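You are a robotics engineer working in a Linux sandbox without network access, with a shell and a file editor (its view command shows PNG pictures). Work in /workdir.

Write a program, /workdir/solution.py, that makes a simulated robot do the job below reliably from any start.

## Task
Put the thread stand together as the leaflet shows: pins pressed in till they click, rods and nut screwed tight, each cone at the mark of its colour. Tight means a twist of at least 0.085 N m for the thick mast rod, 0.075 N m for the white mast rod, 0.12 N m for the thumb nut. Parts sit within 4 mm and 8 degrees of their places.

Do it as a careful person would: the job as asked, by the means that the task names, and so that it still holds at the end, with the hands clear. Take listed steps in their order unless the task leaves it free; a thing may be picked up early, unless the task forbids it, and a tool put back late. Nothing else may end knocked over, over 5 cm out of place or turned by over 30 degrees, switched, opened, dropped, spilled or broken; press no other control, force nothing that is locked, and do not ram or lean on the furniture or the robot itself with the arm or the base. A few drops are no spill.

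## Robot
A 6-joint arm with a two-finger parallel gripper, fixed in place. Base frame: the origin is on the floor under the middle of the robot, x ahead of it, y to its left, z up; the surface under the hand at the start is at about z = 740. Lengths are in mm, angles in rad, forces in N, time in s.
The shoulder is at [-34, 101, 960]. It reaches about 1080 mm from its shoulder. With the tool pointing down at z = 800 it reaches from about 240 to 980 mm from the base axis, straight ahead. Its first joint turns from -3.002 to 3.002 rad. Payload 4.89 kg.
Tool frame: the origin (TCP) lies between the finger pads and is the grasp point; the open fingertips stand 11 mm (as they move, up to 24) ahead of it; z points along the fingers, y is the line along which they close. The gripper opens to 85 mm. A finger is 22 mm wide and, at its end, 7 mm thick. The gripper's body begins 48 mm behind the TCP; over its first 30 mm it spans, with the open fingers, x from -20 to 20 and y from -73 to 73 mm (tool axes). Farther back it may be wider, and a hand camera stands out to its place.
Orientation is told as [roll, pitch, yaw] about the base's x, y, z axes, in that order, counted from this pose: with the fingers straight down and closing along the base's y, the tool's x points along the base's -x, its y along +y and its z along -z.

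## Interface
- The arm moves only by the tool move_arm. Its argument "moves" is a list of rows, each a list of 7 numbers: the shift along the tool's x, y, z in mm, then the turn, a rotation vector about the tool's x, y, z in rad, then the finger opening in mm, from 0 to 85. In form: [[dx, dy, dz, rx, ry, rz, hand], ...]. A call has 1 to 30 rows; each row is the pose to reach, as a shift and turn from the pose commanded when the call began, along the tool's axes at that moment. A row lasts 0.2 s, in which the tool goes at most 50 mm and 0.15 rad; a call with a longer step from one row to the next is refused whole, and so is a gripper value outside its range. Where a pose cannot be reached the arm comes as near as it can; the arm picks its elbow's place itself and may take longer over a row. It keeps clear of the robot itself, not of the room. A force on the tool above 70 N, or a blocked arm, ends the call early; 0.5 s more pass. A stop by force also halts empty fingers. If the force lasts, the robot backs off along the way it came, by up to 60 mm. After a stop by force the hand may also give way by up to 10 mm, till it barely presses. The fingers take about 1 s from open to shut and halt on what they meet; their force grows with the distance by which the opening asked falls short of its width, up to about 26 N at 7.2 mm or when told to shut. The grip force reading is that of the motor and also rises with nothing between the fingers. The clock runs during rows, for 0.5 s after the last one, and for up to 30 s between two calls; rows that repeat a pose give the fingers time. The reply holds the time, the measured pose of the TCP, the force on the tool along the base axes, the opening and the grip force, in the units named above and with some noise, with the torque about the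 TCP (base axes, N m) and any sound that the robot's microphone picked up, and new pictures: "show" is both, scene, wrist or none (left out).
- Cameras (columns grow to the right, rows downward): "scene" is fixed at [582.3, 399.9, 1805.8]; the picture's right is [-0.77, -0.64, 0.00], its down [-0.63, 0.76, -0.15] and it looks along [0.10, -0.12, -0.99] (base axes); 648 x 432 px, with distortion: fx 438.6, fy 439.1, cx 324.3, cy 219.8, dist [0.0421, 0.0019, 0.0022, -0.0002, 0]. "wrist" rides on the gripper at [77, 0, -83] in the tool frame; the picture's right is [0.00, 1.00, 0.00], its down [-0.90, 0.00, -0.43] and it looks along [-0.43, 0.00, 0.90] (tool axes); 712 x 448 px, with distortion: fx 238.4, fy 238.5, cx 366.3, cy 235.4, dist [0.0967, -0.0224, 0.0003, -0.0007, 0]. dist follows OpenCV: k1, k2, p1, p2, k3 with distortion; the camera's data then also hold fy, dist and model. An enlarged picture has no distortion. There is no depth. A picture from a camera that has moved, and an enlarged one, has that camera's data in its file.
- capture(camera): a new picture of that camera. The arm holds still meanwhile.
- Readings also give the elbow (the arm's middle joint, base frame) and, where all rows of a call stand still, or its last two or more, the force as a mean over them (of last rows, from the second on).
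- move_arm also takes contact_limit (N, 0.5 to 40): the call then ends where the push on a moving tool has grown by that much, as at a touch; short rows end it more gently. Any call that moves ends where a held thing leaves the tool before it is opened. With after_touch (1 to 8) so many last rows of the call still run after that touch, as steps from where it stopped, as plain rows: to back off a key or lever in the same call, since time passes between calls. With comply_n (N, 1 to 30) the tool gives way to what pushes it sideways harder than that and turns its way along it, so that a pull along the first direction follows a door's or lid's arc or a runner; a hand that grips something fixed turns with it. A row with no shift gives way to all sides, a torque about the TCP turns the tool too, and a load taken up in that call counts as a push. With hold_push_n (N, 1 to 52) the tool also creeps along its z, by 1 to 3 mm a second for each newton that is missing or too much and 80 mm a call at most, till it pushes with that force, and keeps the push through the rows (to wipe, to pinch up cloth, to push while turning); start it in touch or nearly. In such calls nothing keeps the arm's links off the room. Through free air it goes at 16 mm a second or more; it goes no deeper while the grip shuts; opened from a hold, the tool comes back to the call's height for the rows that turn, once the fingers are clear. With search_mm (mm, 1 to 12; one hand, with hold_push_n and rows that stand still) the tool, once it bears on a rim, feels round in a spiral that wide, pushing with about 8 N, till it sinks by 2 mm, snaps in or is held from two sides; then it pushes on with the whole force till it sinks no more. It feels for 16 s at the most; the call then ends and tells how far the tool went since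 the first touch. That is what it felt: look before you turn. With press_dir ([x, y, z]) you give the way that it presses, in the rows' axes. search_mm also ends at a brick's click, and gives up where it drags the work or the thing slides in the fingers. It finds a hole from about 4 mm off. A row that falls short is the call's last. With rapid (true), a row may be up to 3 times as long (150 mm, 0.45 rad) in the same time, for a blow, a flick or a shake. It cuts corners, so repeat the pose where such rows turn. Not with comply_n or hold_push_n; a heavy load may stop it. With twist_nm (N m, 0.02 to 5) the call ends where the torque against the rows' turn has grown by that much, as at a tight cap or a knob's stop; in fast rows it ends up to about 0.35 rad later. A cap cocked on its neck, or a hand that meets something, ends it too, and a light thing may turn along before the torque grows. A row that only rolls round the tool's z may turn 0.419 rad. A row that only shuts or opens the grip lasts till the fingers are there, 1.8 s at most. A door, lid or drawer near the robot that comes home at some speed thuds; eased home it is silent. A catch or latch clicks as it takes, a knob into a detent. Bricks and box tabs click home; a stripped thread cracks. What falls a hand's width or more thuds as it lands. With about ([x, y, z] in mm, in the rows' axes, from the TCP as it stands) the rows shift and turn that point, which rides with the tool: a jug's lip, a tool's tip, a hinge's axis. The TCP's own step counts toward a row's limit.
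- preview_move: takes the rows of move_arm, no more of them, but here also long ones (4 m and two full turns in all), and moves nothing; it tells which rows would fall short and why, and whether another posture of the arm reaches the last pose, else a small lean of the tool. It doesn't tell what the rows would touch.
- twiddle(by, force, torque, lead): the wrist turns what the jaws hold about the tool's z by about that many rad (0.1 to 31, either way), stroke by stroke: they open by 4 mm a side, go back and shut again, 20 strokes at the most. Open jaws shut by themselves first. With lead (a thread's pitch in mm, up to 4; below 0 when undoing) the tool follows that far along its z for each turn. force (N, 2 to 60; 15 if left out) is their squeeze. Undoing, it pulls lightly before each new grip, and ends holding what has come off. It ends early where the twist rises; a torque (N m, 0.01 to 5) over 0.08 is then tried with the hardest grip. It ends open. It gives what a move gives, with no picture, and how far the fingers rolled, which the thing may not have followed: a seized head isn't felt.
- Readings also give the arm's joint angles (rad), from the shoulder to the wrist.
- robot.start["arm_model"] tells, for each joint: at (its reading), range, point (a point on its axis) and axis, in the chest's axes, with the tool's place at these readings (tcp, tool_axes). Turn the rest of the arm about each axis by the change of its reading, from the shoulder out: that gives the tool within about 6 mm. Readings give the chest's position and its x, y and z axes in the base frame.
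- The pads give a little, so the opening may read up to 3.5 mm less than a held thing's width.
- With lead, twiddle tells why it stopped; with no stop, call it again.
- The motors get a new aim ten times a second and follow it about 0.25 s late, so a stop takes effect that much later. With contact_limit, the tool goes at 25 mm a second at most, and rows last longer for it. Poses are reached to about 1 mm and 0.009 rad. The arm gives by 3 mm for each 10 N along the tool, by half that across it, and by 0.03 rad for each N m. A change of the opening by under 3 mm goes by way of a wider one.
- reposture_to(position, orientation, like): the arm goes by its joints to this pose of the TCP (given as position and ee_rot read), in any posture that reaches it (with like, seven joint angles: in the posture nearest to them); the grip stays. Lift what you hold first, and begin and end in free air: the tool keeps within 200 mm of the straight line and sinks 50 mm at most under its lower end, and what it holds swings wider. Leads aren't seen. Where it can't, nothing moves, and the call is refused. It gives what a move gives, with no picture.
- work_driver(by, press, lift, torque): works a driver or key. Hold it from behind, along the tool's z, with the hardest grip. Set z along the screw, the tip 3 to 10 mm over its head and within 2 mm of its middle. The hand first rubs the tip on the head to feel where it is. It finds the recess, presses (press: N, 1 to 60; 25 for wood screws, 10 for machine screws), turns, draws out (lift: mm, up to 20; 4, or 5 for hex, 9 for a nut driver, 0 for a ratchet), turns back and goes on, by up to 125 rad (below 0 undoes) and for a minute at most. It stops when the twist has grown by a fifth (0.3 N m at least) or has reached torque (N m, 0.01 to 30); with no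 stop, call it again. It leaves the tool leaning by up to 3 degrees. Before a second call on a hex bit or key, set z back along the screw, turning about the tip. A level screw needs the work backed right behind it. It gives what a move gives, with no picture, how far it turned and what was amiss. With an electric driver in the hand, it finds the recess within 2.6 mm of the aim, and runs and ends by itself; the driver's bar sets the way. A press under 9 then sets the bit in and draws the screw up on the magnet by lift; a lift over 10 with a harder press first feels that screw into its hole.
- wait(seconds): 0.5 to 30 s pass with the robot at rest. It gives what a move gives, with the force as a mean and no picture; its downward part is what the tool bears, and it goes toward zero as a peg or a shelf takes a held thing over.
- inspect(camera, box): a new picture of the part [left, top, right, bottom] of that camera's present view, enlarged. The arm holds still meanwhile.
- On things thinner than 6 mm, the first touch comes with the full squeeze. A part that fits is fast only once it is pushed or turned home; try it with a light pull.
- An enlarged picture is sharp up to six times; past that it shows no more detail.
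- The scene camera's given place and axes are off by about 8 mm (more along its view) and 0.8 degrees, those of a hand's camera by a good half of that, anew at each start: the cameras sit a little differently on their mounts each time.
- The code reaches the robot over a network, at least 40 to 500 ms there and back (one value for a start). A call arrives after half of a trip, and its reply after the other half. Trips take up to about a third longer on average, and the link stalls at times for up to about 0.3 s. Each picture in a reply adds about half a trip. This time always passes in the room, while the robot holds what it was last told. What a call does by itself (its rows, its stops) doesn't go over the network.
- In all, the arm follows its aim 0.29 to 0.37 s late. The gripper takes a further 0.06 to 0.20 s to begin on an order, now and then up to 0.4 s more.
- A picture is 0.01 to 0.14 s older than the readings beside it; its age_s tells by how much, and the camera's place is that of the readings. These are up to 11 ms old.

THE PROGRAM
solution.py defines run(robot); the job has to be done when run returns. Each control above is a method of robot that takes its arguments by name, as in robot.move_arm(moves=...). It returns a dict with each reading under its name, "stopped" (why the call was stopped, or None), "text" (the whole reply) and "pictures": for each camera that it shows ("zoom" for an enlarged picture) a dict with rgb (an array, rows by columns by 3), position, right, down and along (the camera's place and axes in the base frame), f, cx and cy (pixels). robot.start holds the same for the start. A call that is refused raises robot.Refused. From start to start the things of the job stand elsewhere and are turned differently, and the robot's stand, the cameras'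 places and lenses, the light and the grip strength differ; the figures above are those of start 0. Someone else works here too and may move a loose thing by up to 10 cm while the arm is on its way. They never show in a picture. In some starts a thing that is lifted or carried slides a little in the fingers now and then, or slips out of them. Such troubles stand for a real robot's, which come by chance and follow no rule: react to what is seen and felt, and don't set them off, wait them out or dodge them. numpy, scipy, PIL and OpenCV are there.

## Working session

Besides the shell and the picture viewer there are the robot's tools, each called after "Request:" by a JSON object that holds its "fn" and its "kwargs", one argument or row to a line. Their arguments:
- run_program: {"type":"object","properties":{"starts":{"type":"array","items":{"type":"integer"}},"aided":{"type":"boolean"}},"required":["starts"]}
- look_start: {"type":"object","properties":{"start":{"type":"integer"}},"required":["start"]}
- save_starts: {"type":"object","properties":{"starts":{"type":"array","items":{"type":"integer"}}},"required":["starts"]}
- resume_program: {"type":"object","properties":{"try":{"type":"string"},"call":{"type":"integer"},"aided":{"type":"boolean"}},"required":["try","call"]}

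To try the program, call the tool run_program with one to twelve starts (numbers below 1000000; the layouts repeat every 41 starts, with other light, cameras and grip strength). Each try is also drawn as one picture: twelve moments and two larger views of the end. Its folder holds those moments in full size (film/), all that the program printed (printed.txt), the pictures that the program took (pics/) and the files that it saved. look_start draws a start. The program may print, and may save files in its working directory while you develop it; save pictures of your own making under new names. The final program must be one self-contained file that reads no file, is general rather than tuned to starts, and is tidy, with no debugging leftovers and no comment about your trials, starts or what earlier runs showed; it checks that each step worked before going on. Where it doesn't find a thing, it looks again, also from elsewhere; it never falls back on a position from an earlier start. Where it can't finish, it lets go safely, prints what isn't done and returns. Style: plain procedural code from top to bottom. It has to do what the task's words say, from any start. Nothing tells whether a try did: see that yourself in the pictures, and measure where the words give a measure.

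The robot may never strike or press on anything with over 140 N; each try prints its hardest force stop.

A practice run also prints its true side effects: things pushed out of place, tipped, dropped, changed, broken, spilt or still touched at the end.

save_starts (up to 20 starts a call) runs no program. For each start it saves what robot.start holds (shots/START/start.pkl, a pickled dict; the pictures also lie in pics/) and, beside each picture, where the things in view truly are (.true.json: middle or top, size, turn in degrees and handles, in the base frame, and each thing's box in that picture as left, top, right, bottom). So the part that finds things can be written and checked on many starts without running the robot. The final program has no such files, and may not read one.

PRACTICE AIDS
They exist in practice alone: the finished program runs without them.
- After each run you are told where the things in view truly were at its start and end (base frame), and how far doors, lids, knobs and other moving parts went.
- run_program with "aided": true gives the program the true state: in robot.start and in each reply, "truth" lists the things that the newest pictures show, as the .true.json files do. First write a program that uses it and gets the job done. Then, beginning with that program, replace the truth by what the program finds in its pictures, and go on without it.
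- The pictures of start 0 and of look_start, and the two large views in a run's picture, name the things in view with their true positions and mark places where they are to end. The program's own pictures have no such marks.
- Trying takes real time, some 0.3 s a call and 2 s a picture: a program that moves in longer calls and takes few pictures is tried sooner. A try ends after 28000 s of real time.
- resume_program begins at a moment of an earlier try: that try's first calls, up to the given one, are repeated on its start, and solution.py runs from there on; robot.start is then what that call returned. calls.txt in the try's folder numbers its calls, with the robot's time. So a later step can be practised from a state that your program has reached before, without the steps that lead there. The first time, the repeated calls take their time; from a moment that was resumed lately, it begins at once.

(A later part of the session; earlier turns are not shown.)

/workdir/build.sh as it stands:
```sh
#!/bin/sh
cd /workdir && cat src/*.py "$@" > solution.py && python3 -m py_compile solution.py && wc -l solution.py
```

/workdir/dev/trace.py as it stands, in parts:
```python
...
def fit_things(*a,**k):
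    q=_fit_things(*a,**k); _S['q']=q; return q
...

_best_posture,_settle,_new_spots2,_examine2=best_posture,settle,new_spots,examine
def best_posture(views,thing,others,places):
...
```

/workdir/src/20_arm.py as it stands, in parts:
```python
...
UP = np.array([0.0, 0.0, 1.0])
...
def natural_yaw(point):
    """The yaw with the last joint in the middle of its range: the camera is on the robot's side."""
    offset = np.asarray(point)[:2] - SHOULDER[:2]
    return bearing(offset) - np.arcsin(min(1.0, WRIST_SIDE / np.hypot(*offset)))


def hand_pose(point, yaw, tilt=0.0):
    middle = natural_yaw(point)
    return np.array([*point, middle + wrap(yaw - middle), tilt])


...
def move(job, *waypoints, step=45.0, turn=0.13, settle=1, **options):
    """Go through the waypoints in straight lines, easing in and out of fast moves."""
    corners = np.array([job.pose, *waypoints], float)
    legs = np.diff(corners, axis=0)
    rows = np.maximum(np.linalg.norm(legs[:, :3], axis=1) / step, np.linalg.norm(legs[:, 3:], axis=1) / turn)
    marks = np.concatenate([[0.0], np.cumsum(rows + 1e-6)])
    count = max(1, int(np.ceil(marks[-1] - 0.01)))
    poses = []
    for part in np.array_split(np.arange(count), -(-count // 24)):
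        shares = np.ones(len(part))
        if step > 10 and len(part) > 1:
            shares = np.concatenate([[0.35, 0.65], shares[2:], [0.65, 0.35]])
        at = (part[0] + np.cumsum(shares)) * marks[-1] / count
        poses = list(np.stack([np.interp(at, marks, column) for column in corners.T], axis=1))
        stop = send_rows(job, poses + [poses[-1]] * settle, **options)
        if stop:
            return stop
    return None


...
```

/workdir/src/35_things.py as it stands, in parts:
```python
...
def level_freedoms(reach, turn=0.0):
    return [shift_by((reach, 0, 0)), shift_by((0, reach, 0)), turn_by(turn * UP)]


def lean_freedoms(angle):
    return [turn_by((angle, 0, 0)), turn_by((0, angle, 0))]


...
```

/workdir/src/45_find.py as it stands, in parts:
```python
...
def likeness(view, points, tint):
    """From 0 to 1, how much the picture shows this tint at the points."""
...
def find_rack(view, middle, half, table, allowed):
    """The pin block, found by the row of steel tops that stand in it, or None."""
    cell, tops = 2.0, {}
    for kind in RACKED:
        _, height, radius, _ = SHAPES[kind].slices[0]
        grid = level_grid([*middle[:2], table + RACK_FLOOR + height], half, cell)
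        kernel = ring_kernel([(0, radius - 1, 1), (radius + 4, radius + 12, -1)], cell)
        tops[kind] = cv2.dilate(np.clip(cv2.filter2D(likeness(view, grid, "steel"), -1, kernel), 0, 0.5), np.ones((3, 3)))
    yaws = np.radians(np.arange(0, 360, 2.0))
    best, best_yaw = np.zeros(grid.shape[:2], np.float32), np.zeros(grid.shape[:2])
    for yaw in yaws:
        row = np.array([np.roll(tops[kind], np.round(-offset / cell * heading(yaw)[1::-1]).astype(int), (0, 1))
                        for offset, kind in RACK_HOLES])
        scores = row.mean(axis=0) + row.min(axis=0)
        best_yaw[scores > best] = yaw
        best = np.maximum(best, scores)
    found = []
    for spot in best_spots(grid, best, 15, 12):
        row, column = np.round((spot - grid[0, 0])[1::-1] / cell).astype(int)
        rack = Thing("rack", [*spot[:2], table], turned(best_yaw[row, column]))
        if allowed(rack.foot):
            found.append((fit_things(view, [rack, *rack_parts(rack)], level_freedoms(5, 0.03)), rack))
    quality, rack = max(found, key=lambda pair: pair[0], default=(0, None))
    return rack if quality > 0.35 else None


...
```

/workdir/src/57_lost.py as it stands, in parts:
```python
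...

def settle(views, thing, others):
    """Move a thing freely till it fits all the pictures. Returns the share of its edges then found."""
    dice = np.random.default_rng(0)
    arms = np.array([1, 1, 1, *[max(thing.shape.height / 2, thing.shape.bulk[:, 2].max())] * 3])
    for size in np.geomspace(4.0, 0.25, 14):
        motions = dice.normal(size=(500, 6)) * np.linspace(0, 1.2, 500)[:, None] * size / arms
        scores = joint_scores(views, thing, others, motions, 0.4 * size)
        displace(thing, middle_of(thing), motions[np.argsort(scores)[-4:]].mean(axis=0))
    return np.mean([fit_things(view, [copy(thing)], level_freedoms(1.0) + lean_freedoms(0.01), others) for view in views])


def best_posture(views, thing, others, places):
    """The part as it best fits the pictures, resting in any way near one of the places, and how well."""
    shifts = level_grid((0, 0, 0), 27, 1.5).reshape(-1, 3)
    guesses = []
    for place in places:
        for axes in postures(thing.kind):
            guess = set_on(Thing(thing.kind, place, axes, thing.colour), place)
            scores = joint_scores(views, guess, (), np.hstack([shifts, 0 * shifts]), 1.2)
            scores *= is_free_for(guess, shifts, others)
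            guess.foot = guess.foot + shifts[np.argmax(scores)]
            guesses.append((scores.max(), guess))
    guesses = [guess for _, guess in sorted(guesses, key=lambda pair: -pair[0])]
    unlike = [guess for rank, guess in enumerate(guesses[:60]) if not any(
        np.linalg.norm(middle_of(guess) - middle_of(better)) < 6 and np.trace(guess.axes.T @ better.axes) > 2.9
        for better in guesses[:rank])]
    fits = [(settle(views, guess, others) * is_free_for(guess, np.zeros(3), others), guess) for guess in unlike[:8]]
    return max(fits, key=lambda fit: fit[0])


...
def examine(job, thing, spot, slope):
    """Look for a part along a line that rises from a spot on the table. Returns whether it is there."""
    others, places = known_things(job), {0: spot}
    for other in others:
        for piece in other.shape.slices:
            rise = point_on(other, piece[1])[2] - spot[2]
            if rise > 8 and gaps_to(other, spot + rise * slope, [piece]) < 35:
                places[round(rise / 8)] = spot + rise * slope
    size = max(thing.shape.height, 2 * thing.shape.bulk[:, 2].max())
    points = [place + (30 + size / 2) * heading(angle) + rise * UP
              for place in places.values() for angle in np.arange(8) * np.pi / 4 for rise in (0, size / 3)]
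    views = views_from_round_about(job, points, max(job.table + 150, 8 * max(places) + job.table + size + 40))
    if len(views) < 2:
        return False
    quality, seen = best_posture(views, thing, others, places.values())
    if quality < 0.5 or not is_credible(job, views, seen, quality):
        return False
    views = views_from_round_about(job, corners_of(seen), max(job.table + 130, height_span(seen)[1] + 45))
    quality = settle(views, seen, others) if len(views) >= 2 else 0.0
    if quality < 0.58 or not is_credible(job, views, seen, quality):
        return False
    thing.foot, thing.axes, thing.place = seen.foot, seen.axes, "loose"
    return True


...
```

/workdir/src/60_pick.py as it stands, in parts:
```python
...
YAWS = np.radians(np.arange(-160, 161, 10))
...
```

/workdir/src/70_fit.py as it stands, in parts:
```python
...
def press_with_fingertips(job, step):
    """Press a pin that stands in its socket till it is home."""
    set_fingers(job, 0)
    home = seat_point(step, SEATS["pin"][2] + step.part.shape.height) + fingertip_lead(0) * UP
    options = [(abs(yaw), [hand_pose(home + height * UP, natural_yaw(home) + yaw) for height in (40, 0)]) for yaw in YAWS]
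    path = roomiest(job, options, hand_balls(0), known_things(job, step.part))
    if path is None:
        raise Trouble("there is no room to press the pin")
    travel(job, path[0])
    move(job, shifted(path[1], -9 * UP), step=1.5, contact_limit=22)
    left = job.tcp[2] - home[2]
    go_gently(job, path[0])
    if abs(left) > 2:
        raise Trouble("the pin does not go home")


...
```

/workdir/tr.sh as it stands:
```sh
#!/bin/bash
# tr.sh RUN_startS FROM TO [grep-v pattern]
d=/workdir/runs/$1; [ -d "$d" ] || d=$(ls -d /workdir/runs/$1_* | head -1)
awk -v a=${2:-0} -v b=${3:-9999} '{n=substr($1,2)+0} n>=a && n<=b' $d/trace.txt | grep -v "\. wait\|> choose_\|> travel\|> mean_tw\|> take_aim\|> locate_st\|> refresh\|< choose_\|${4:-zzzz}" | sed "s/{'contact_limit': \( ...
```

```bash
cd /workdir && python3 - <<'E'
def rep(p,a,b):
    s=open(p).read(); assert a in s,(p,a); open(p,'w').write(s.replace(a,b))
rep('src/45_find.py','''        tops[kind] = cv2.dilate(np.clip(cv2.filter2D(likeness(view, grid, "steel"), -1, kernel), 0, 0.5), np.ones((3, 3)))
''','''        scores = cv2.filter2D(likeness(view, grid, "steel"), -1, kernel)
        tops[kind] = cv2.dilate(np.clip(scores, 0, 0.5), np.ones((3, 3)))
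''')
rep('src/57_lost.py','''    return np.mean([fit_things(view, [copy(thing)], level_freedoms(1.0) + lean_freedoms(0.01), others) for view in views])
''','''    freedoms = level_freedoms(1.0) + lean_freedoms(0.01)
    return np.mean([fit_things(view, [copy(thing)], freedoms, others) for view in views])
''')
rep('src/70_fit.py','''    options = [(abs(yaw), [hand_pose(home + height * UP, natural_yaw(home) + yaw) for height in (40, 0)]) for yaw in YAWS]
''','''    options = [(abs(yaw), [hand_pose(home + height * UP, natural_yaw(home) + yaw) for height in (40, 0)])
               for yaw in YAWS]
''')
rep('src/20_arm.py','''    poses = []
    for part in np.array_split''','''    for part in np.array_split''')
E
cat > dev/lint.py <<'E'
"""names that are defined but never used, and names that are used but never defined"""
import ast,builtins,glob,re
src=''.join(open(f).read() for f in sorted(glob.glob('/workdir/src/*.py'))); tree=ast.parse(src)
top=set()
for n in tree.body:
    if isinstance(n,(ast.FunctionDef,ast.ClassDef)): top.add(n.name)
    elif isinstance(n,(ast.Import,ast.ImportFrom)): top|={a.asname or a.name for a in n.names}
    else: top|={x.id for x in ast.walk(n) if isinstance(x,ast.Name) and isinstance(x.ctx,ast.Store) and not any(x in ast.walk(c) for c in ast.walk(n) if isinstance(c,ast.comprehension))}
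loads={x.id for x in ast.walk(tree) if isinstance(x,ast.Name) and isinstance(x.ctx,ast.Load)}
print('unused top:',sorted(top-loads-{'run'}))
for f in [n for n in ast.walk(tree) if isinstance(n,ast.FunctionDef) and n.col_offset<=4 and (n in tree.body or n.name=='__init__')]:
    st={x.id for x in ast.walk(f) if isinstance(x,ast.Name) and isinstance(x.ctx,ast.Store)}|{a.arg for a in ast.walk(f) if isinstance(a,ast.arg)}|{x.name for x in ast.walk(f) if isinstance(x,(ast.FunctionDef,ast.ExceptHandler)) and x is not f and x.name}
    ld={x.id for x in ast.walk(f) if isinstance(x,ast.Name) and isinstance(x.ctx,ast.Load)}
    if ld-st-top-set(dir(builtins)): print(f.name,'undefined',ld-st-top-set(dir(builtins)))
    if st-ld-{'_'}: print(f.name,'unused',st-ld-{'_'})
    if st&top: print(f.name,'shadows',st&top)
at=[(x.attr,isinstance(x.ctx,ast.Store)) for x in ast.walk(tree) if isinstance(x,ast.Attribute)]
kw={k.arg for c in ast.walk(tree) if isinstance(c,ast.Call) and getattr(c.func,'id','')=='SimpleNamespace' for k in c.keywords}
print('attrs never read:',({a for a,s in at if s}|kw)-{a for a,s in at if not s})
print('long:',[i+1 for i,l in enumerate(src.split('\n')) if len(l)>120])
E
python3 dev/lint.py; ./build.sh dev/trace.py
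```

```text
unused top: []
move shadows {'settle'}
attrs never read: set()
long: []
2038 solution.py
```

```bash
cd /workdir && sed -i 's/def settle(/def fit_freely(/; s/(settle(views/(fit_freely(views/; s/= settle(views/= fit_freely(views/' src/57_lost.py && sed -i 's/_best_posture,_settle,_new_spots2,_examine2=best_posture,settle,new_spots,examine/_best_posture,_new_spots2,_examine2=best_posture,new_spots,examine/' dev/trace.py && grep -n "settle\|fit_freely" src/*.py dev/trace.py | cut -c1-160; python3 dev/lint.py; ./build.sh dev/trace.py; python3 -c "import solution" && rm -f trace.txt
```

```text
src/20_arm.py:144:def move(job, *waypoints, step=45.0, turn=0.13, settle=1, **options):
src/20_arm.py:157:        stop = send_rows(job, poses + [poses[-1]] * settle, **options)
src/57_lost.py:45:def fit_freely(views, thing, others):
src/57_lost.py:72:    fits = [(fit_freely(views, guess, others) * is_free_for(guess, np.zeros(3), others), guess) for guess in unlike[:8]]
src/57_lost.py:120:    quality = fit_freely(views, seen, others) if len(views) >= 2 else 0.0
src/70_fit.py:81:        go(job, shifted(job.pose, UP), step=1.0, settle=3)
src/70_fit.py:95:    go(job, shifted(job.pose, -(travel_left + 5) * UP), step=0.8, settle=3)
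unused top: []
attrs never read: set()
long: []
2038 solution.py
```

Request:
{"fn": "run_program", "kwargs": {
  "starts": [20,21,22,23,24,25,26,27,28,29,30,31],
  "aided": false
}}

```text
start 20: the program ran to its end; ended at 1664 s after 702 calls; force stops 0; side effects: none; picture: runs/029_start20/film.png
truly, at the start (base frame, mm): thread stand base middle [318.0, 640.0, 754.0], turned -54.0 degrees; cone holder middle [120.0, 744.0, 758.0], turned -32.0 degrees; red thread cone middle [208.0, 938.0, 782.0], turned -105.0 degrees; cone holder middle [337.0, 943.0, 758.0], turned 69.0 degrees; green thread cone middle [310.0, 826.0, 782.0], turned -71.0 degrees; cone holder middle [38.0, 709.0, 758.0], turned 116.0 degrees; blue thread cone middle [109.0, 821.0, 782.0], turned 32.0 degrees; thread guide ring middle [425.0, 407.0, 746.0], turned -66.0 degrees; spool pin middle [341.0, 449.0, 780.0], turned -56.0 degrees; spool pin middle [378.0, 474.0, 780.0], turned -56.0 degrees; spool pin middle [415.0, 500.0, 780.0], turned -56.0 degrees; thick mast rod middle [461.0, 531.0, 793.0], turned -56.0 degrees; white mast rod middle [506.0, 562.0, 793.0], turned -56.0 degrees; thumb nut middle [589.0, 524.0, 748.0], turned -24.0 degrees; pin block middle [423.0, 505.0, 750.0], turned -56.0 degrees
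truly, at the end (base frame, mm): thread stand base middle [319.0, 640.0, 754.0], turned -54.0 degrees; red thread cone middle [272.0, 660.0, 798.0], turned -177.0 degrees; green thread cone middle [325.0, 590.0, 798.0], turned -71.0 degrees; blue thread cone middle [360.0, 670.0, 798.0], turned 10.0 degrees; thread guide ring middle [318.0, 640.0, 923.0], turned -25.0 degrees; thick mast rod middle [319.0, 640.0, 805.0], turned 29.0 degrees; white mast rod middle [319.0, 640.0, 890.0], turned 30.0 degrees; thumb nut middle [319.0, 640.0, 937.0], turned 12.0 degrees; pin block middle [424.0, 504.0, 750.0], turned -56.0 degrees; pink kit box right front ear middle [505.0, 230.0, 741.0], turned to -0.0 degrees (shut 90.0, open 0.0)
truly, parts that move: pink kit box right side turns from 90 (shut) to 0 (open) degrees: -0 at the start, -0 to -0 on the way, -0 at the end; pink kit box right front ear turns from 90 (shut) to 0 (open) degrees: -0 at the start, -0 to -0 on the way, -0 at the end; pink kit box inner wall turns from 90 (shut) to 0 (open) degrees: 0 at the start, 0 to 0 on the way, 0 at the end; pink kit box wall top turns from 90 (shut) to 0 (open) degrees: -0 at the start, -0 to -0 on the way, -0 at the end; pink kit box left front ear turns from 90 (shut) to 0 (open) degrees: -0 at the start, -0 to -0 on the way, -0 at the end
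The thread stand is assembled.

start 21: the program ran to its end; ended at 1875 s after 927 calls; force stops 0; side effects: none; picture: runs/029_start21/film.png
truly, at the start (base frame, mm): thread stand base middle [720.0, -366.0, 754.0], turned -150.0 degrees; cone holder middle [672.0, -151.0, 758.0], turned -100.0 degrees; red thread cone middle [927.0, -246.0, 782.0], turned -14.0 degrees; cone holder middle [750.0, -186.0, 758.0], turned 56.0 degrees; green thread cone middle [901.0, -351.0, 782.0], turned 160.0 degrees; cone holder middle [779.0, -79.0, 758.0], turned -119.0 degrees; blue thread cone middle [872.0, -165.0, 782.0], turned -169.0 degrees; thread guide ring middle [373.0, -392.0, 746.0], turned -175.0 degrees; spool pin middle [483.0, -319.0, 780.0], turned -161.0 degrees; spool pin middle [498.0, -361.0, 780.0], turned -161.0 degrees; spool pin middle [513.0, -404.0, 780.0], turned -161.0 degrees; thick mast rod middle [531.0, -456.0, 793.0], turned -161.0 degrees; white mast rod middle [549.0, -508.0, 793.0], turned -161.0 degrees; thumb nut middle [466.0, -580.0, 748.0], turned -117.0 degrees; pink kit box right front ear middle [280.0, -555.0, 741.0], turned to -0.0 degrees (shut 90.0, open 0.0); pink kit box right side middle [197.0, -615.0, 741.0], turned to -0.0 degrees (shut 90.0, open 0.0)
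truly, at the end (base frame, mm): thread stand base middle [720.0, -365.0, 754.0], turned -151.0 degrees; cone holder middle [747.0, -321.0, 774.0], turned -49.0 degrees; red thread cone middle [747.0, -322.0, 798.0], turned -72.0 degrees; green thread cone middle [669.0, -364.0, 798.0], turned 160.0 degrees; blue thread cone middle [746.0, -410.0, 798.0], turned 171.0 degrees; thread guide ring middle [720.0, -365.0, 923.0], turned -120.0 degrees; spool pin middle [746.0, -321.0, 780.0], turned 173.0 degrees; thick mast rod middle [720.0, -365.0, 805.0], turned -74.0 degrees; white mast rod middle [720.0, -365.0, 890.0], turned -74.0 degrees; thumb nut middle [720.0, -365.0, 937.0], turned -78.0 degrees; pin block middle [517.0, -412.0, 750.0], turned -160.0 degrees
truly, parts that move: pink kit box right front ear turns from 90 (shut) to 0 (open) degrees: -0 at the start, -0 to -0 on the way, -0 at the end; pink kit box right side turns from 90 (shut) to 0 (open) degrees: -0 at the start, -0 to -0 on the way, -0 at the end; pink kit box inner wall turns from 90 (shut) to 0 (open) degrees: 0 at the start, 0 to 0 on the way, 0 at the end; pink kit box wall top turns from 90 (shut) to 0 (open) degrees: -0 at the start, -0 to -0 on the way, -0 at the end; pink kit box front wall turns from 90 (shut) to 0 (open) degrees: -0 at the start, -0 to -0 on the way, -0 at the end; pink kit box left front ear turns from 90 (shut) to 0 (open) degrees: -0 at the start, -0 to -0 on the way, -0 at the end
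Trying again: the red cone slipped out of the fingers.
The thread stand is assembled.

start 22: the program ran to its end; ended at 1683 s after 757 calls; force stops 0; side effects: none; picture: runs/029_start22/film.png
truly, at the start (base frame, mm): thread stand base middle [661.0, 258.0, 754.0], turned -129.0 degrees; cone holder middle [744.0, 400.0, 758.0], turned 174.0 degrees; red thread cone middle [680.0, 478.0, 782.0], turned -29.0 degrees; cone holder middle [472.0, 438.0, 758.0], turned -159.0 degrees; green thread cone middle [838.0, 457.0, 782.0], turned -93.0 degrees; cone holder middle [600.0, 463.0, 758.0], turned -36.0 degrees; blue thread cone middle [524.0, 543.0, 782.0], turned 119.0 degrees; thread guide ring middle [381.0, 45.0, 746.0], turned 81.0 degrees; spool pin middle [549.0, 121.0, 780.0], turned -99.0 degrees; spool pin middle [593.0, 114.0, 780.0], turned -99.0 degrees; spool pin middle [638.0, 107.0, 780.0], turned -99.0 degrees; thick mast rod middle [692.0, 98.0, 793.0], turned -99.0 degrees; white mast rod middle [746.0, 89.0, 793.0], turned -99.0 degrees; thumb nut middle [782.0, -7.0, 748.0], turned 22.0 degrees; pin block middle [648.0, 105.0, 750.0], turned -99.0 degrees
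truly, at the end (base frame, mm): thread stand base middle [661.0, 257.0, 754.0], turned -129.0 degrees; red thread cone middle [670.0, 308.0, 798.0], turned -11.0 degrees; green thread cone middle [612.0, 239.0, 798.0], turned -105.0 degrees; blue thread cone middle [701.0, 226.0, 798.0], turned 81.0 degrees; thread guide ring middle [660.0, 257.0, 923.0], turned 140.0 degrees; spool pin middle [669.0, 309.0, 780.0], turned -60.0 degrees; thick mast rod middle [661.0, 257.0, 805.0], turned -15.0 degrees; white mast rod middle [661.0, 257.0, 890.0], turned -22.0 degrees; thumb nut middle [661.0, 257.0, 937.0], turned 52.0 degrees; pin block middle [647.0, 106.0, 750.0], turned -99.0 degrees; pink kit box inner wall middle [591.0, -124.0, 741.0], turned to 0.0 degrees (shut 90.0, open 0.0); pink kit box right front ear middle [484.0, -159.0, 741.0], turned to -0.0 degrees (shut 90.0, open 0.0)
truly, parts that move: pink kit box inner wall turns from 90 (shut) to 0 (open) degrees: 0 at the start, 0 to 0 on the way, 0 at the end; pink kit box right front ear turns from 90 (shut) to 0 (open) degrees: -0 at the start, -0 to -0 on the way, -0 at the end; pink kit box left front ear turns from 90 (shut) to 0 (open) degrees: -0 at the start, -0 to -0 on the way, -0 at the end
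The thread stand is assembled.

start 23: the program ran to its end; ended at 1830 s after 875 calls; force stops 0; side effects: none; picture: runs/029_start23/film.png
truly, at the start (base frame, mm): thread stand base middle [693.0, 461.0, 754.0], turned -109.0 degrees; cone holder middle [452.0, 672.0, 758.0], turned -30.0 degrees; red thread cone middle [744.0, 666.0, 782.0], turned 112.0 degrees; cone holder middle [463.0, 463.0, 758.0], turned -173.0 degrees; green thread cone middle [859.0, 654.0, 782.0], turned -132.0 degrees; cone holder middle [537.0, 551.0, 758.0], turned 128.0 degrees; blue thread cone middle [636.0, 732.0, 782.0], turned 85.0 degrees; thread guide ring middle [505.0, 180.0, 746.0], turned 137.0 degrees; spool pin middle [634.0, 288.0, 780.0], turned -110.0 degrees; spool pin middle [676.0, 272.0, 780.0], turned -110.0 degrees; spool pin middle [718.0, 257.0, 780.0], turned -110.0 degrees; thick mast rod middle [770.0, 238.0, 793.0], turned -110.0 degrees; white mast rod middle [821.0, 218.0, 793.0], turned -110.0 degrees; thumb nut middle [674.0, 212.0, 748.0], turned -74.0 degrees; pink kit box right front ear middle [520.0, 18.0, 741.0], turned to -0.0 degrees (shut 90.0, open 0.0); pink kit box inner wall middle [626.0, 53.0, 741.0], turned to 0.0 degrees (shut 90.0, open 0.0)
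truly, at the end (base frame, mm): thread stand base middle [693.0, 460.0, 754.0], turned -109.0 degrees; red thread cone middle [684.0, 512.0, 798.0], turned 145.0 degrees; green thread cone middle [655.0, 427.0, 798.0], turned -139.0 degrees; blue thread cone middle [742.0, 444.0, 798.0], turned 46.0 degrees; thread guide ring middle [693.0, 461.0, 923.0], turned -79.0 degrees; spool pin middle [683.0, 511.0, 781.0], turned -62.0 degrees; thick mast rod middle [693.0, 460.0, 805.0], turned -22.0 degrees; white mast rod middle [693.0, 460.0, 890.0], turned -21.0 degrees; thumb nut middle [693.0, 460.0, 937.0], turned -91.0 degrees; pink kit box right front ear middle [520.0, 18.0, 741.0], turned to -0.0 degrees (shut 90.0, open 0.0); pink kit box inner wall middle [626.0, 53.0, 741.0], turned to 0.0 degrees (shut 90.0, open 0.0); pin block middle [727.0, 254.0, 750.0], turned -110.0 degrees; pink kit box wall top middle [622.0, 27.0, 741.0], turned to -0.0 degrees (shut 90.0, open 0.0); pink kit box front wall middle [618.0, 0.0, 741.0], turned to -0.0 degrees (shut 90.0, open 0.0)
truly, parts that move: pink kit box right front ear turns from 90 (shut) to 0 (open) degrees: -0 at the start, -0 to -0 on the way, -0 at the end; pink kit box inner wall turns from 90 (shut) to 0 (open) degrees: 0 at the start, 0 to 0 on the way, 0 at the end; pink kit box right side turns from 90 (shut) to 0 (open) degrees: -0 at the start, -0 to -0 on the way, -0 at the end; pink kit box left front ear turns from 90 (shut) to 0 (open) degrees: -0 at the start, -0 to -0 on the way, -0 at the end; pink kit box wall top turns from 90 (shut) to 0 (open) degrees: -0 at the start, -0 to -0 on the way, -0 at the end; pink kit box front wall turns from 90 (shut) to 0 (open) degrees: -0 at the start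, -0 to -0 on the way, -0 at the end
Trying again: the ring is not where it was seen.
The thread stand is assembled.

start 24: the program ran to its end; ended at 1787 s after 872 calls; force stops 0; side effects: none; picture: runs/029_start24/film.png
truly, at the start (base frame, mm): thread stand base middle [360.0, 602.0, 754.0], turned -56.0 degrees; cone holder middle [189.0, 664.0, 758.0], turned 72.0 degrees; red thread cone middle [318.0, 903.0, 782.0], turned -29.0 degrees; cone holder middle [353.0, 778.0, 758.0], turned 98.0 degrees; green thread cone middle [265.0, 784.0, 782.0], turned -45.0 degrees; cone holder middle [155.0, 562.0, 758.0], turned -154.0 degrees; blue thread cone middle [30.0, 678.0, 782.0], turned -83.0 degrees; thread guide ring middle [341.0, 369.0, 746.0], turned -90.0 degrees; spool pin middle [456.0, 418.0, 780.0], turned -53.0 degrees; spool pin middle [492.0, 445.0, 780.0], turned -53.0 degrees; spool pin middle [528.0, 472.0, 780.0], turned -53.0 degrees; thick mast rod middle [572.0, 505.0, 793.0], turned -53.0 degrees; white mast rod middle [616.0, 538.0, 793.0], turned -53.0 degrees; thumb nut middle [609.0, 401.0, 748.0], turned -48.0 degrees; pink kit box inner wall middle [605.0, 281.0, 741.0], turned to 0.0 degrees (shut 90.0, open 0.0); pink kit box right front ear middle [555.0, 180.0, 741.0], turned to -0.0 degrees (shut 90.0, open 0.0)
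truly, at the end (base frame, mm): thread stand base middle [360.0, 602.0, 754.0], turned -57.0 degrees; red thread cone middle [314.0, 626.0, 798.0], turned -75.0 degrees; green thread cone middle [364.0, 550.0, 798.0], turned 132.0 degrees; cone holder middle [313.0, 626.0, 774.0], turned 146.0 degrees; blue thread cone middle [405.0, 631.0, 798.0], turned -112.0 degrees; thread guide ring middle [360.0, 601.0, 923.0], turned -28.0 degrees; thick mast rod middle [360.0, 602.0, 805.0], turned 35.0 degrees; white mast rod middle [360.0, 602.0, 890.0], turned -79.0 degrees; thumb nut middle [360.0, 602.0, 937.0], turned 1.0 degrees; pin block middle [535.0, 478.0, 750.0], turned -53.0 degrees
truly, parts that move: pink kit box inner wall turns from 90 (shut) to 0 (open) degrees: 0 at the start, 0 to 0 on the way, 0 at the end; pink kit box right front ear turns from 90 (shut) to 0 (open) degrees: -0 at the start, -0 to -0 on the way, -0 at the end; pink kit box right back ear turns from 90 (shut) to 0 (open) degrees: 0 at the start, 0 to 0 on the way, 0 at the end; pink kit box right side turns from 90 (shut) to 0 (open) degrees: -0 at the start, -0 to -0 on the way, -0 at the end; pink kit box right lid wing turns from 90 (shut) to 0 (open) degrees: 0 at the start, 0 to 0 on the way, 0 at the end; pink kit box wall top turns from 90 (shut) to 0 (open) degrees: -0 at the start, -0 to -0 on the way, -0 at the end; pink kit box front wall turns from 90 (shut) to 0 (open) degrees: -0 at the start, -0 to -0 on the way, -0 at the end; pink kit box left front ear turns from 90 (shut) to 0 (open) degrees: -0 at the start, -0 to -0 on the way, -0 at the end
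Trying again: the green cone slipped out of the fingers.
Trying again: the green cone has to be gripped anew.
The thread stand is assembled.

start 25: the program ran to its end; ended at 1665 s after 730 calls; force stops 0; side effects: none; picture: runs/029_start25/film.png
truly, at the start (base frame, mm): thread stand base middle [710.0, 262.0, 754.0], turned -107.0 degrees; cone holder middle [537.0, 364.0, 758.0], turned 88.0 degrees; red thread cone middle [745.0, 551.0, 782.0], turned 22.0 degrees; cone holder middle [791.0, 472.0, 758.0], turned 5.0 degrees; green thread cone middle [881.0, 354.0, 782.0], turned -107.0 degrees; cone holder middle [577.0, 430.0, 758.0], turned -85.0 degrees; blue thread cone middle [654.0, 524.0, 782.0], turned -31.0 degrees; thread guide ring middle [519.0, -15.0, 746.0], turned 59.0 degrees; spool pin middle [553.0, 135.0, 780.0], turned -110.0 degrees; spool pin middle [596.0, 119.0, 780.0], turned -110.0 degrees; spool pin middle [638.0, 103.0, 780.0], turned -110.0 degrees; thick mast rod middle [690.0, 84.0, 793.0], turned -110.0 degrees; white mast rod middle [741.0, 66.0, 793.0], turned -110.0 degrees; thumb nut middle [789.0, 19.0, 748.0], turned -142.0 degrees
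truly, at the end (base frame, mm): thread stand base middle [714.0, 260.0, 754.0], turned -114.0 degrees; cone holder middle [709.0, 311.0, 774.0], turned 16.0 degrees; red thread cone middle [709.0, 311.0, 798.0], turned 50.0 degrees; green thread cone middle [671.0, 228.0, 798.0], turned -122.0 degrees; blue thread cone middle [762.0, 238.0, 798.0], turned -60.0 degrees; thread guide ring middle [713.0, 260.0, 923.0], turned 155.0 degrees; spool pin middle [708.0, 311.0, 780.0], turned -155.0 degrees; thick mast rod middle [714.0, 260.0, 805.0], turned -36.0 degrees; white mast rod middle [714.0, 260.0, 890.0], turned -151.0 degrees; thumb nut middle [714.0, 260.0, 937.0], turned 163.0 degrees; pin block middle [647.0, 100.0, 750.0], turned -110.0 degrees; pink kit box right front ear middle [555.0, -159.0, 741.0], turned to -0.0 degrees (shut 90.0, open 0.0)
truly, parts that move: pink kit box right front ear turns from 90 (shut) to 0 (open) degrees: -0 at the start, -0 to -0 on the way, -0 at the end; pink kit box inner wall turns from 90 (shut) to 0 (open) degrees: 0 at the start, 0 to 0 on the way, 0 at the end
Trying again: the base has been moved.
The thread stand is assembled.

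start 26: the program ran to its end; ended at 1638 s after 718 calls; force stops 0; side effects: none; picture: runs/029_start26/film.png
truly, at the start (base frame, mm): thread stand base middle [757.0, 300.0, 754.0], turned -116.0 degrees; cone holder middle [970.0, 500.0, 758.0], turned -175.0 degrees; red thread cone middle [806.0, 592.0, 782.0], turned -50.0 degrees; cone holder middle [548.0, 530.0, 758.0], turned -130.0 degrees; green thread cone middle [923.0, 407.0, 782.0], turned -98.0 degrees; cone holder middle [869.0, 469.0, 758.0], turned 162.0 degrees; blue thread cone middle [732.0, 513.0, 782.0], turned -102.0 degrees; thread guide ring middle [896.0, -63.0, 746.0], turned -44.0 degrees; spool pin middle [540.0, 200.0, 780.0], turned -116.0 degrees; spool pin middle [580.0, 180.0, 780.0], turned -116.0 degrees; spool pin middle [621.0, 161.0, 780.0], turned -116.0 degrees; thick mast rod middle [671.0, 137.0, 793.0], turned -116.0 degrees; white mast rod middle [720.0, 113.0, 793.0], turned -116.0 degrees; thumb nut middle [810.0, 61.0, 748.0], turned -73.0 degrees
truly, at the end (base frame, mm): thread stand base middle [756.0, 300.0, 754.0], turned -116.0 degrees; red thread cone middle [751.0, 352.0, 798.0], turned -14.0 degrees; green thread cone middle [712.0, 272.0, 798.0], turned -104.0 degrees; blue thread cone middle [803.0, 278.0, 798.0], turned -119.0 degrees; thread guide ring middle [755.0, 301.0, 923.0], turned 34.0 degrees; spool pin middle [752.0, 352.0, 780.0], turned -61.0 degrees; thick mast rod middle [756.0, 300.0, 805.0], turned -33.0 degrees; white mast rod middle [756.0, 300.0, 890.0], turned -30.0 degrees; thumb nut middle [756.0, 300.0, 937.0], turned -128.0 degrees; pin block middle [631.0, 157.0, 750.0], turned -116.0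 degrees; pink kit box right front ear middle [590.0, -123.0, 741.0], turned to -0.0 degrees (shut 90.0, open 0.0)
truly, parts that move: pink kit box right front ear turns from 90 (shut) to 0 (open) degrees: -0 at the start, -0 to -0 on the way, -0 at the end; pink kit box inner wall turns from 90 (shut) to 0 (open) degrees: 0 at the start, 0 to 0 on the way, 0 at the end; pink kit box left front ear turns from 90 (shut) to 0 (open) degrees: -0 at the start, -0 to -0 on the way, -0 at the end
The thread stand is assembled.

start 27: the program ran to its end; ended at 190 s after 94 calls; force stops 0; side effects: none; picture: runs/029_start27/film.png
truly, at the start (base frame, mm): thread stand base middle [693.0, 423.0, 754.0], turned -102.0 degrees; cone holder middle [764.0, 683.0, 758.0], turned -40.0 degrees; red thread cone middle [921.0, 643.0, 782.0], turned 47.0 degrees; cone holder middle [600.0, 663.0, 758.0], turned 34.0 degrees; green thread cone middle [842.0, 565.0, 782.0], turned -58.0 degrees; cone holder middle [794.0, 615.0, 758.0], turned -130.0 degrees; blue thread cone middle [571.0, 569.0, 782.0], turned 30.0 degrees; thread guide ring middle [883.0, 74.0, 746.0], turned 114.0 degrees; spool pin middle [591.0, 204.0, 780.0], turned -85.0 degrees; spool pin middle [636.0, 207.0, 780.0], turned -85.0 degrees; spool pin middle [681.0, 211.0, 780.0], turned -85.0 degrees; thick mast rod middle [736.0, 216.0, 793.0], turned -85.0 degrees; white mast rod middle [791.0, 220.0, 793.0], turned -85.0 degrees; thumb nut middle [837.0, 185.0, 748.0], turned -71.0 degrees
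truly, at the end (base frame, mm): thread stand base middle [693.0, 423.0, 754.0], turned -102.0 degrees; cone holder middle [764.0, 683.0, 758.0], turned -40.0 degrees; red thread cone middle [921.0, 643.0, 782.0], turned 47.0 degrees; cone holder middle [600.0, 663.0, 758.0], turned 34.0 degrees; green thread cone middle [840.0, 565.0, 782.0], turned -58.0 degrees; cone holder middle [794.0, 615.0, 758.0], turned -130.0 degrees; blue thread cone middle [571.0, 569.0, 782.0], turned 30.0 degrees; thread guide ring middle [883.0, 74.0, 746.0], turned 114.0 degrees; spool pin middle [591.0, 204.0, 780.0], turned -85.0 degrees; spool pin middle [636.0, 207.0, 780.0], turned -85.0 degrees; spool pin middle [681.0, 211.0, 780.0], turned -85.0 degrees; thick mast rod middle [736.0, 216.0, 793.0], turned -85.0 degrees; white mast rod middle [791.0, 220.0, 793.0], turned -85.0 degrees; thumb nut middle [837.0, 185.0, 748.0], turned -71.0 degrees; pin block middle [691.0, 212.0, 750.0], turned -85.0 degrees; pink kit box right front ear middle [555.0, -17.0, 741.0], turned to -0.0 degrees (shut 90.0, open 0.0)
truly, parts that move: pink kit box right side turns from 90 (shut) to 0 (open) degrees: -0 at the start, -0 to -0 on the way, -0 at the end; pink kit box right front ear turns from 90 (shut) to 0 (open) degrees: -0 at the start, -0 to -0 on the way, -0 at the end; pink kit box inner wall turns from 90 (shut) to 0 (open) degrees: 0 at the start, 0 to 0 on the way, 0 at the end
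Trying again: the fingers met something on their way to the red cone.
Trying again: the fingers met something on their way to the red cone.
Trying again: the fingers met something on their way to the red cone.
Trying again: the fingers met something on their way to the red cone.
Trying again: the fingers met something on their way to the red cone.
Trying again: the fingers met something on their way to the red cone.
Trying again: the fingers met something on their way to the red cone.
Stopped: the fingers met something on their way to the red cone. Not done: thick rod, pin, pin, pin, holder, holder, holder, red cone, green cone, blue cone, white rod, ring, nut.

start 28: the program ran to its end; ended at 2254 s after 950 calls; force stops 0; side effects: none; picture: runs/029_start28/film.png
truly, at the start (base frame, mm): thread stand base middle [706.0, 439.0, 754.0], turned -95.0 degrees; cone holder middle [823.0, 570.0, 758.0], turned -43.0 degrees; red thread cone middle [754.0, 651.0, 782.0], turned 177.0 degrees; cone holder middle [631.0, 646.0, 758.0], turned -17.0 degrees; green thread cone middle [875.0, 529.0, 782.0], turned 35.0 degrees; cone holder middle [911.0, 597.0, 758.0], turned 44.0 degrees; blue thread cone middle [500.0, 598.0, 782.0], turned 106.0 degrees; thread guide ring middle [480.0, 186.0, 746.0], turned -120.0 degrees; spool pin middle [724.0, 237.0, 780.0], turned -119.0 degrees; thick mast rod middle [772.0, 211.0, 793.0], turned -119.0 degrees; white mast rod middle [820.0, 184.0, 793.0], turned -119.0 degrees; thumb nut middle [607.0, 159.0, 748.0], turned -91.0 degrees
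truly, at the end (base frame, mm): thread stand base middle [705.0, 439.0, 754.0], turned -95.0 degrees; red thread cone middle [682.0, 485.0, 798.0], turned 120.0 degrees; green thread cone middle [675.0, 397.0, 798.0], turned 29.0 degrees; cone holder middle [682.0, 486.0, 774.0], turned -18.0 degrees; blue thread cone middle [757.0, 434.0, 798.0], turned 84.0 degrees; thread guide ring middle [705.0, 439.0, 923.0], turned -66.0 degrees; spool pin middle [683.0, 486.0, 780.0], turned -159.0 degrees; thick mast rod middle [705.0, 439.0, 805.0], turned -41.0 degrees; white mast rod middle [705.0, 439.0, 890.0], turned -29.0 degrees; thumb nut middle [705.0, 439.0, 937.0], turned -61.0 degrees; pink kit box right front ear middle [555.0, -17.0, 741.0], turned to -0.0 degrees (shut 90.0, open 0.0); pin block middle [732.0, 232.0, 750.0], turned -119.0 degrees; pink kit box inner wall middle [662.0, 18.0, 741.0], turned to 0.0 degrees (shut 90.0, open 0.0)
truly, parts that move: pink kit box right front ear turns from 90 (shut) to 0 (open) degrees: -0 at the start, -0 to -0 on the way, -0 at the end; pink kit box right side turns from 90 (shut) to 0 (open) degrees: -0 at the start, -0 to -0 on the way, -0 at the end; pink kit box wall top turns from 90 (shut) to 0 (open) degrees: -0 at the start, -0 to -0 on the way, -0 at the end; pink kit box inner wall turns from 90 (shut) to 0 (open) degrees: 0 at the start, 0 to 0 on the way, 0 at the end; pink kit box front wall turns from 90 (shut) to 0 (open) degrees: -0 at the start, -0 to -0 on the way, -0 at the end; pink kit box left front ear turns from 90 (shut) to 0 (open) degrees: -0 at the start, -0 to -0 on the way, -0 at the end; pink kit box right back ear turns from 90 (shut) to 0 (open) degrees: 0 at the start, 0 to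 0 on the way, 0 at the end; pink kit box back wall turns from 90 (shut) to 0 (open) degrees: -0 at the start, -0 to -0 on the way, -0 at the end
Trying again: the green cone was in the way.
Trying again: the ring slipped out of the fingers.
The thread stand is assembled.

start 29: the program ran to its end; ended at 1652 s after 749 calls; force stops 0; side effects: none; picture: runs/029_start29/film.png
truly, at the start (base frame, mm): thread stand base middle [565.0, 491.0, 754.0], turned 25.0 degrees; cone holder middle [579.0, 716.0, 758.0], turned 98.0 degrees; red thread cone middle [820.0, 563.0, 782.0], turned -61.0 degrees; cone holder middle [751.0, 535.0, 758.0], turned 143.0 degrees; green thread cone middle [854.0, 642.0, 782.0], turned -41.0 degrees; cone holder middle [755.0, 461.0, 758.0], turned -134.0 degrees; blue thread cone middle [679.0, 656.0, 782.0], turned -98.0 degrees; thread guide ring middle [582.0, 132.0, 746.0], turned -92.0 degrees; spool pin middle [671.0, 261.0, 780.0], turned -119.0 degrees; spool pin middle [711.0, 239.0, 780.0], turned -119.0 degrees; spool pin middle [750.0, 218.0, 780.0], turned -119.0 degrees; thick mast rod middle [799.0, 191.0, 793.0], turned -119.0 degrees; white mast rod middle [847.0, 165.0, 793.0], turned -119.0 degrees; thumb nut middle [685.0, 185.0, 748.0], turned -115.0 degrees
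truly, at the end (base frame, mm): thread stand base middle [565.0, 491.0, 754.0], turned 25.0 degrees; cone holder middle [544.0, 539.0, 774.0], turned 141.0 degrees; red thread cone middle [534.0, 449.0, 798.0], turned -58.0 degrees; green thread cone middle [617.0, 487.0, 798.0], turned -72.0 degrees; blue thread cone middle [544.0, 539.0, 798.0], turned -58.0 degrees; thread guide ring middle [565.0, 492.0, 923.0], turned -66.0 degrees; spool pin middle [544.0, 538.0, 780.0], turned -57.0 degrees; thick mast rod middle [565.0, 491.0, 805.0], turned -20.0 degrees; white mast rod middle [565.0, 491.0, 890.0], turned -18.0 degrees; thumb nut middle [565.0, 491.0, 937.0], turned -118.0 degrees
truly, parts that move: pink kit box right front ear turns from 90 (shut) to 0 (open) degrees: -0 at the start, -0 to -0 on the way, -0 at the end; pink kit box inner wall turns from 90 (shut) to 0 (open) degrees: 0 at the start, 0 to 0 on the way, 0 at the end; pink kit box left front ear turns from 90 (shut) to 0 (open) degrees: -0 at the start, -0 to -0 on the way, -0 at the end
The thread stand is assembled.

start 30: the program ran to its end; ended at 1895 s after 801 calls; force stops 0; side effects: none; picture: runs/029_start30/film.png
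truly, at the start (base frame, mm): thread stand base middle [302.0, 663.0, 754.0], turned -52.0 degrees; cone holder middle [63.0, 796.0, 758.0], turned -16.0 degrees; red thread cone middle [223.0, 880.0, 782.0], turned -63.0 degrees; cone holder middle [125.0, 874.0, 758.0], turned 130.0 degrees; green thread cone middle [331.0, 841.0, 782.0], turned 162.0 degrees; cone holder middle [350.0, 949.0, 758.0], turned -138.0 degrees; blue thread cone middle [32.0, 678.0, 782.0], turned -176.0 degrees; thread guide ring middle [390.0, 347.0, 746.0], turned -54.0 degrees; spool pin middle [326.0, 454.0, 780.0], turned -70.0 degrees; spool pin middle [368.0, 470.0, 780.0], turned -70.0 degrees; spool pin middle [411.0, 486.0, 780.0], turned -70.0 degrees; thick mast rod middle [462.0, 505.0, 793.0], turned -70.0 degrees; white mast rod middle [514.0, 524.0, 793.0], turned -70.0 degrees; thumb nut middle [610.0, 578.0, 748.0], turned -43.0 degrees; pin block middle [420.0, 489.0, 750.0], turned -70.0 degrees; pink kit box inner wall middle [555.0, 331.0, 741.0], turned to 0.0 degrees (shut 90.0, open 0.0)
truly, at the end (base frame, mm): thread stand base middle [302.0, 662.0, 754.0], turned -52.0 degrees; red thread cone middle [253.0, 681.0, 798.0], turned -120.0 degrees; green thread cone middle [309.0, 611.0, 798.0], turned 164.0 degrees; blue thread cone middle [342.0, 696.0, 798.0], turned 160.0 degrees; thread guide ring middle [301.0, 663.0, 923.0], turned -22.0 degrees; thick mast rod middle [302.0, 662.0, 805.0], turned 24.0 degrees; white mast rod middle [302.0, 662.0, 890.0], turned 22.0 degrees; thumb nut middle [302.0, 662.0, 937.0], turned -12.0 degrees; pin block middle [420.0, 489.0, 750.0], turned -70.0 degrees
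truly, parts that move: pink kit box inner wall turns from 90 (shut) to 0 (open) degrees: 0 at the start, 0 to 0 on the way, 0 at the end; pink kit box right front ear turns from 90 (shut) to 0 (open) degrees: -0 at the start, -0 to -0 on the way, -0 at the end; pink kit box right side turns from 90 (shut) to 0 (open) degrees: -0 at the start, -0 to -0 on the way, -0 at the end; pink kit box left front ear turns from 90 (shut) to 0 (open) degrees: -0 at the start, -0 to -0 on the way, -0 at the end
The thread stand is assembled.

start 31: the program ran to its end; ended at 1658 s after 734 calls; force stops 0; side effects: none; picture: runs/029_start31/film.png
truly, at the start (base frame, mm): thread stand base middle [318.0, 640.0, 754.0], turned -54.0 degrees; cone holder middle [59.0, 727.0, 758.0], turned 65.0 degrees; red thread cone middle [263.0, 875.0, 782.0], turned 138.0 degrees; cone holder middle [141.0, 720.0, 758.0], turned 157.0 degrees; green thread cone middle [351.0, 873.0, 782.0], turned -44.0 degrees; cone holder middle [195.0, 447.0, 758.0], turned 96.0 degrees; blue thread cone middle [179.0, 820.0, 782.0], turned 12.0 degrees; thread guide ring middle [399.0, 383.0, 746.0], turned -49.0 degrees; spool pin middle [314.0, 472.0, 780.0], turned -67.0 degrees; spool pin middle [356.0, 490.0, 780.0], turned -67.0 degrees; spool pin middle [397.0, 507.0, 780.0], turned -67.0 degrees; thick mast rod middle [448.0, 529.0, 793.0], turned -67.0 degrees; white mast rod middle [498.0, 551.0, 793.0], turned -67.0 degrees; thumb nut middle [591.0, 575.0, 748.0], turned 180.0 degrees; pin block middle [406.0, 511.0, 750.0], turned -67.0 degrees
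truly, at the end (base frame, mm): thread stand base middle [318.0, 640.0, 754.0], turned -54.0 degrees; red thread cone middle [271.0, 662.0, 798.0], turned 81.0 degrees; green thread cone middle [322.0, 588.0, 798.0], turned -49.0 degrees; blue thread cone middle [361.0, 671.0, 798.0], turned -3.0 degrees; thread guide ring middle [317.0, 640.0, 923.0], turned -24.0 degrees; thick mast rod middle [318.0, 640.0, 805.0], turned 18.0 degrees; white mast rod middle [318.0, 640.0, 890.0], turned 20.0 degrees; thumb nut middle [318.0, 640.0, 937.0], turned -149.0 degrees; pin block middle [406.0, 512.0, 750.0], turned -67.0 degrees; pink kit box right front ear middle [505.0, 230.0, 741.0], turned to -0.0 degrees (shut 90.0, open 0.0)
truly, parts that move: pink kit box right side turns from 90 (shut) to 0 (open) degrees: -0 at the start, -0 to -0 on the way, -0 at the end; pink kit box right front ear turns from 90 (shut) to 0 (open) degrees: -0 at the start, -0 to -0 on the way, -0 at the end; pink kit box inner wall turns from 90 (shut) to 0 (open) degrees: 0 at the start, 0 to 0 on the way, 0 at the end; pink kit box left front ear turns from 90 (shut) to 0 (open) degrees: -0 at the start, -0 to -0 on the way, -0 at the end
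The thread stand is assembled.
```

```bash
cd /workdir; python3 summ.py 029 | sed 's/the //g; s/NOTE //g; s/DROP.*{/{/' | grep -v "^ *[0-9]* [a-z]* cone: rimq[0-9.]* [0-9.]*$" | cut -c1-220; ./tr.sh 029_start27 29 50 | cut -c1-200 | grep -v SIGHTED
```

```text
== 029_start20
== 029_start21
   373 red cone: DROP red cone slipped out of fingers tcp [ 923.8 -245.1  919.8] base [ 720.9 -364.6  740.1] set() !386 red cone slipped out of fingers
   386 red cone: search 4 spots found(lean0 ) rimq0.36 14.6
== 029_start22
   491 ring: [p97 mv0.7,2.8 lean0.2] 1.2 14.4
== 029_start23
   636 ring: !643 ring is not where it was seen
   643 ring: search 2 spots found(lean1 ) -0.7 15.2
== 029_start24
   391 green cone: DROP green cone slipped out of fingers tcp [265.6 784.2 875.2] base [360.6 602.2 739.9] set() !405 green cone slipped out of fingers
   405 green cone: search 4 spots found(lean94 ) putdown@437 !446 green cone has to be gripped anew
== 029_start25
   525 nut: -0.6 1.9c !719 base has been moved
== 029_start26
== 029_start27
   36 ! pick_up fingers met something on their way to red cone
   36 ! bring_nearer fingers met something on their way to red cone
   44 ! pick_up fingers met something on their way to red cone
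   44 ! bring_nearer fingers met something on their way to red cone
   52 ! pick_up fingers met something on their way to red cone
   52 ! bring_nearer fingers met something on their way to red cone
   60 ! pick_up fingers met something on their way to red cone
   60 ! bring_nearer fingers met something on their way to red cone
   68 ! pick_up fingers met something on their way to red cone
   68 ! bring_nearer fingers met something on their way to red cone
   76 ! pick_up fingers met something on their way to red cone
   76 ! bring_nearer fingers met something on their way to red cone
   84 ! pick_up fingers met something on their way to red cone
   84 ! bring_nearer fingers met something on their way to red cone
   92 ! pick_up fingers met something on their way to red cone
   92 ! bring_nearer fingers met something on their way to red cone
== 029_start28
   44 ! grasp_or_make_room green cone was in way
   44 ! pick_up green cone was in way
   44 ! bring_nearer green cone was in way
   697 ring: DROP ring slipped out of fingers tcp [621.1 344.8 961.6] base [704.2 438.9 740.1] set() !713 ring slipped out of fingers
   713 ring: search 2 spots found(lean0 ) [p113 mv3.1,0.1 lean0.7] -0.5 14.0
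== 029_start29
   137 pin: [p30 mv0.4,-2.9 lean2.4] -3.1 3.5c
== 029_start30
   29 thick rod: [p24 mv-0.2,10.5 lean0.7] -1.4 5.5
   293 holder: [p60 mv-3.1,0.5 lean7.7] 0.2 15.0
   583 ring: [p102 mv4.0,-0.0 lean0.1] -1.5 14.7
== 029_start31
   383 green cone: [p77 mv0.4,3.8 lean0.5] 14.8
[29] m 13 p=[847.3 585.8 863.0] F=[-0.1 -0.1 0.1] w=68.6 
[30] UNCONFIRMED pic 15 <holder loose [767.4 685.4 740.3] lean0.0> q=0.78 moved=[0. 0. 0.] 
[31] confirm pic 16 <holder loose [764.4 684.4 740.3] lean0.0> q=0.91 moved=[-2.9 -1. 0. ] 
[31] UNCONFIRMED pic 16 <red cone loose [923.7 643.3 740.3] lean0.0> q=0.74 moved=[0. 0. 0.] 
[32] confirm pic 17 <red cone loose [920.7 644.1 740.3] lean0.0> q=0.89 moved=[-3. 0.8 0. ] 
[32] confirm pic 17 <green cone loose [841.4 565.7 740.3] lean0.0> q=0.79 moved=[-2.6 0.5 0. ] 
[33] confirm pic 18 <red cone loose [920.6 644. 740.3] lean0.0> q=0.91 moved=[-0.1 -0. 0. ] 
[33] > grasp_or_make_room <red cone loose [920.6 644. 740.3] lean0.0>
[33] < grasp_or_make_room [-2.275 -0.900 0 0] 0s
[34] m 8 p=[916.7 636.8 863.7] F=[-0.3 -0.5 -0.2] w=68.6 
[35] m 2 L6 p=[915.5 636.4 861.5] F=[0.7 0.2 -0.7] w=68.6 
[36] m 13 L4 p=[914.1 637.0 814.7] F=[0.7 -0.2 0.3] w=68.6 TOUCH r12
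[36] ! pick_up the fingers met something on their way to the red cone
[36] ! bring_nearer the fingers met something on their way to the red cone
[36] > bring_nearer <red cone loose [920.6 644. 740.3] lean0.0>
[36] > far_parts
[36] < far_parts [<red cone loose [920.6 644. 740.3] lean0.0>] 1s
[36] > pick_up <red cone loose [920.6 644. 740.3] lean0.0>
[37] m 1 p=[914.1 637.0 814.7] F=[-0.19 -0.03 -0.13] w=68.6 
[37] > grasp_or_make_room <red cone loose [920.6 644. 740.3] lean0.0>
[37] < grasp_or_make_room [-2.275 -0.900 0 0] 0s
[38] m 11 L6 p=[914.3 636.0 863.3] F=[-0.2 -0.3 0.1] w=68.6 
[39] m 8 p=[844.1 586.0 863.0] F=[-0.3 -0.5 -0.4] w=68.6 
[40] confirm pic 19 <holder loose [764.5 684.3 740.3] lean0.0> q=0.83 moved=[ 0.1 -0.1 0. ] 
[40] confirm pic 19 <red cone loose [920.7 644. 740.3] lean0.0> q=0.79 moved=[ 0.1 -0.1 0. ] 
[40] confirm pic 19 <green cone loose [841.4 565.9 740.3] lean0.0> q=0.73 moved=[0.1 0.2 0. ] 
[41] confirm pic 20 <red cone loose [920.9 644.1 740.3] lean0.0> q=0.91 moved=[0.2 0.1 0. ] 
[41] > grasp_or_make_room <red cone loose [920.9 644.1 740.3] lean0.0>
[41] < grasp_or_make_room [-2.275 -0.900 0 0] 0s
[42] m 8 p=[915.1 636.6 863.3] F=[0.0 0.2 -0.8] w=68.6 
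[43] m 2 L6 p=[914.9 636.5 861.2] F=[0.3 0.2 0.6] w=68.6 
[44] m 13 L4 p=[915.2 636.5 813.9] F=[-0.3 -0.4 0.3] w=68.6 TOUCH r12
[44] ! pick_up the fingers met something on their way to the red cone
[44] ! bring_nearer the fingers met something on their way to the red cone
[44] > bring_nearer <red cone loose [920.9 644.1 740.3] lean0.0>
[44] > far_parts
[44] < far_parts [<red cone loose [920.9 644.1 740.3] lean0.0>] 1s
[44] > pick_up <red cone loose [920.9 644.1 740.3] lean0.0>
[45] m 1 p=[915.4 636.5 814.4] F=[-0.02 -0.01 0.38] w=68.6 
[45] > grasp_or_make_room <red cone loose [920.9 644.1 740.3] lean0.0>
[45] < grasp_or_make_room [-2.275 -0.900 0 0] 0s
[46] m 11 L6 p=[915.5 636.6 864.0] F=[0.1 -0.1 0.0] w=68.6 
[47] m 8 p=[843.8 586.0 864.4] F=[-0.8 -0.9 0.3] w=68.6 
[48] confirm pic 21 <holder loose [764.4 684.4 740.3] lean0.0> q=0.77 moved=[-0.1 0.1 0. ] 
[48] confirm pic 21 <red cone loose [920.7 644. 740.3] lean0.0> q=0.78 moved=[-0.2 -0.1 0. ] 
[48] confirm pic 21 <green cone loose [841.1 565.7 740.3] lean0.0> q=0.69 moved=[-0.4 -0.1 0. ] 
[49] confirm pic 22 <red cone loose [920.5 644. 740.3] lean0.0> q=0.93 moved=[-0.1 -0.1 0. ] 
[49] > grasp_or_make_room <red cone loose [920.5 644. 740.3] lean0.0>
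[49] < grasp_or_make_room [-2.275 -0.900 0 0] 0s
[50] m 8 p=[915.0 637.5 864.5] F=[-0.3 -0.3 0.4] w=68.6 
```

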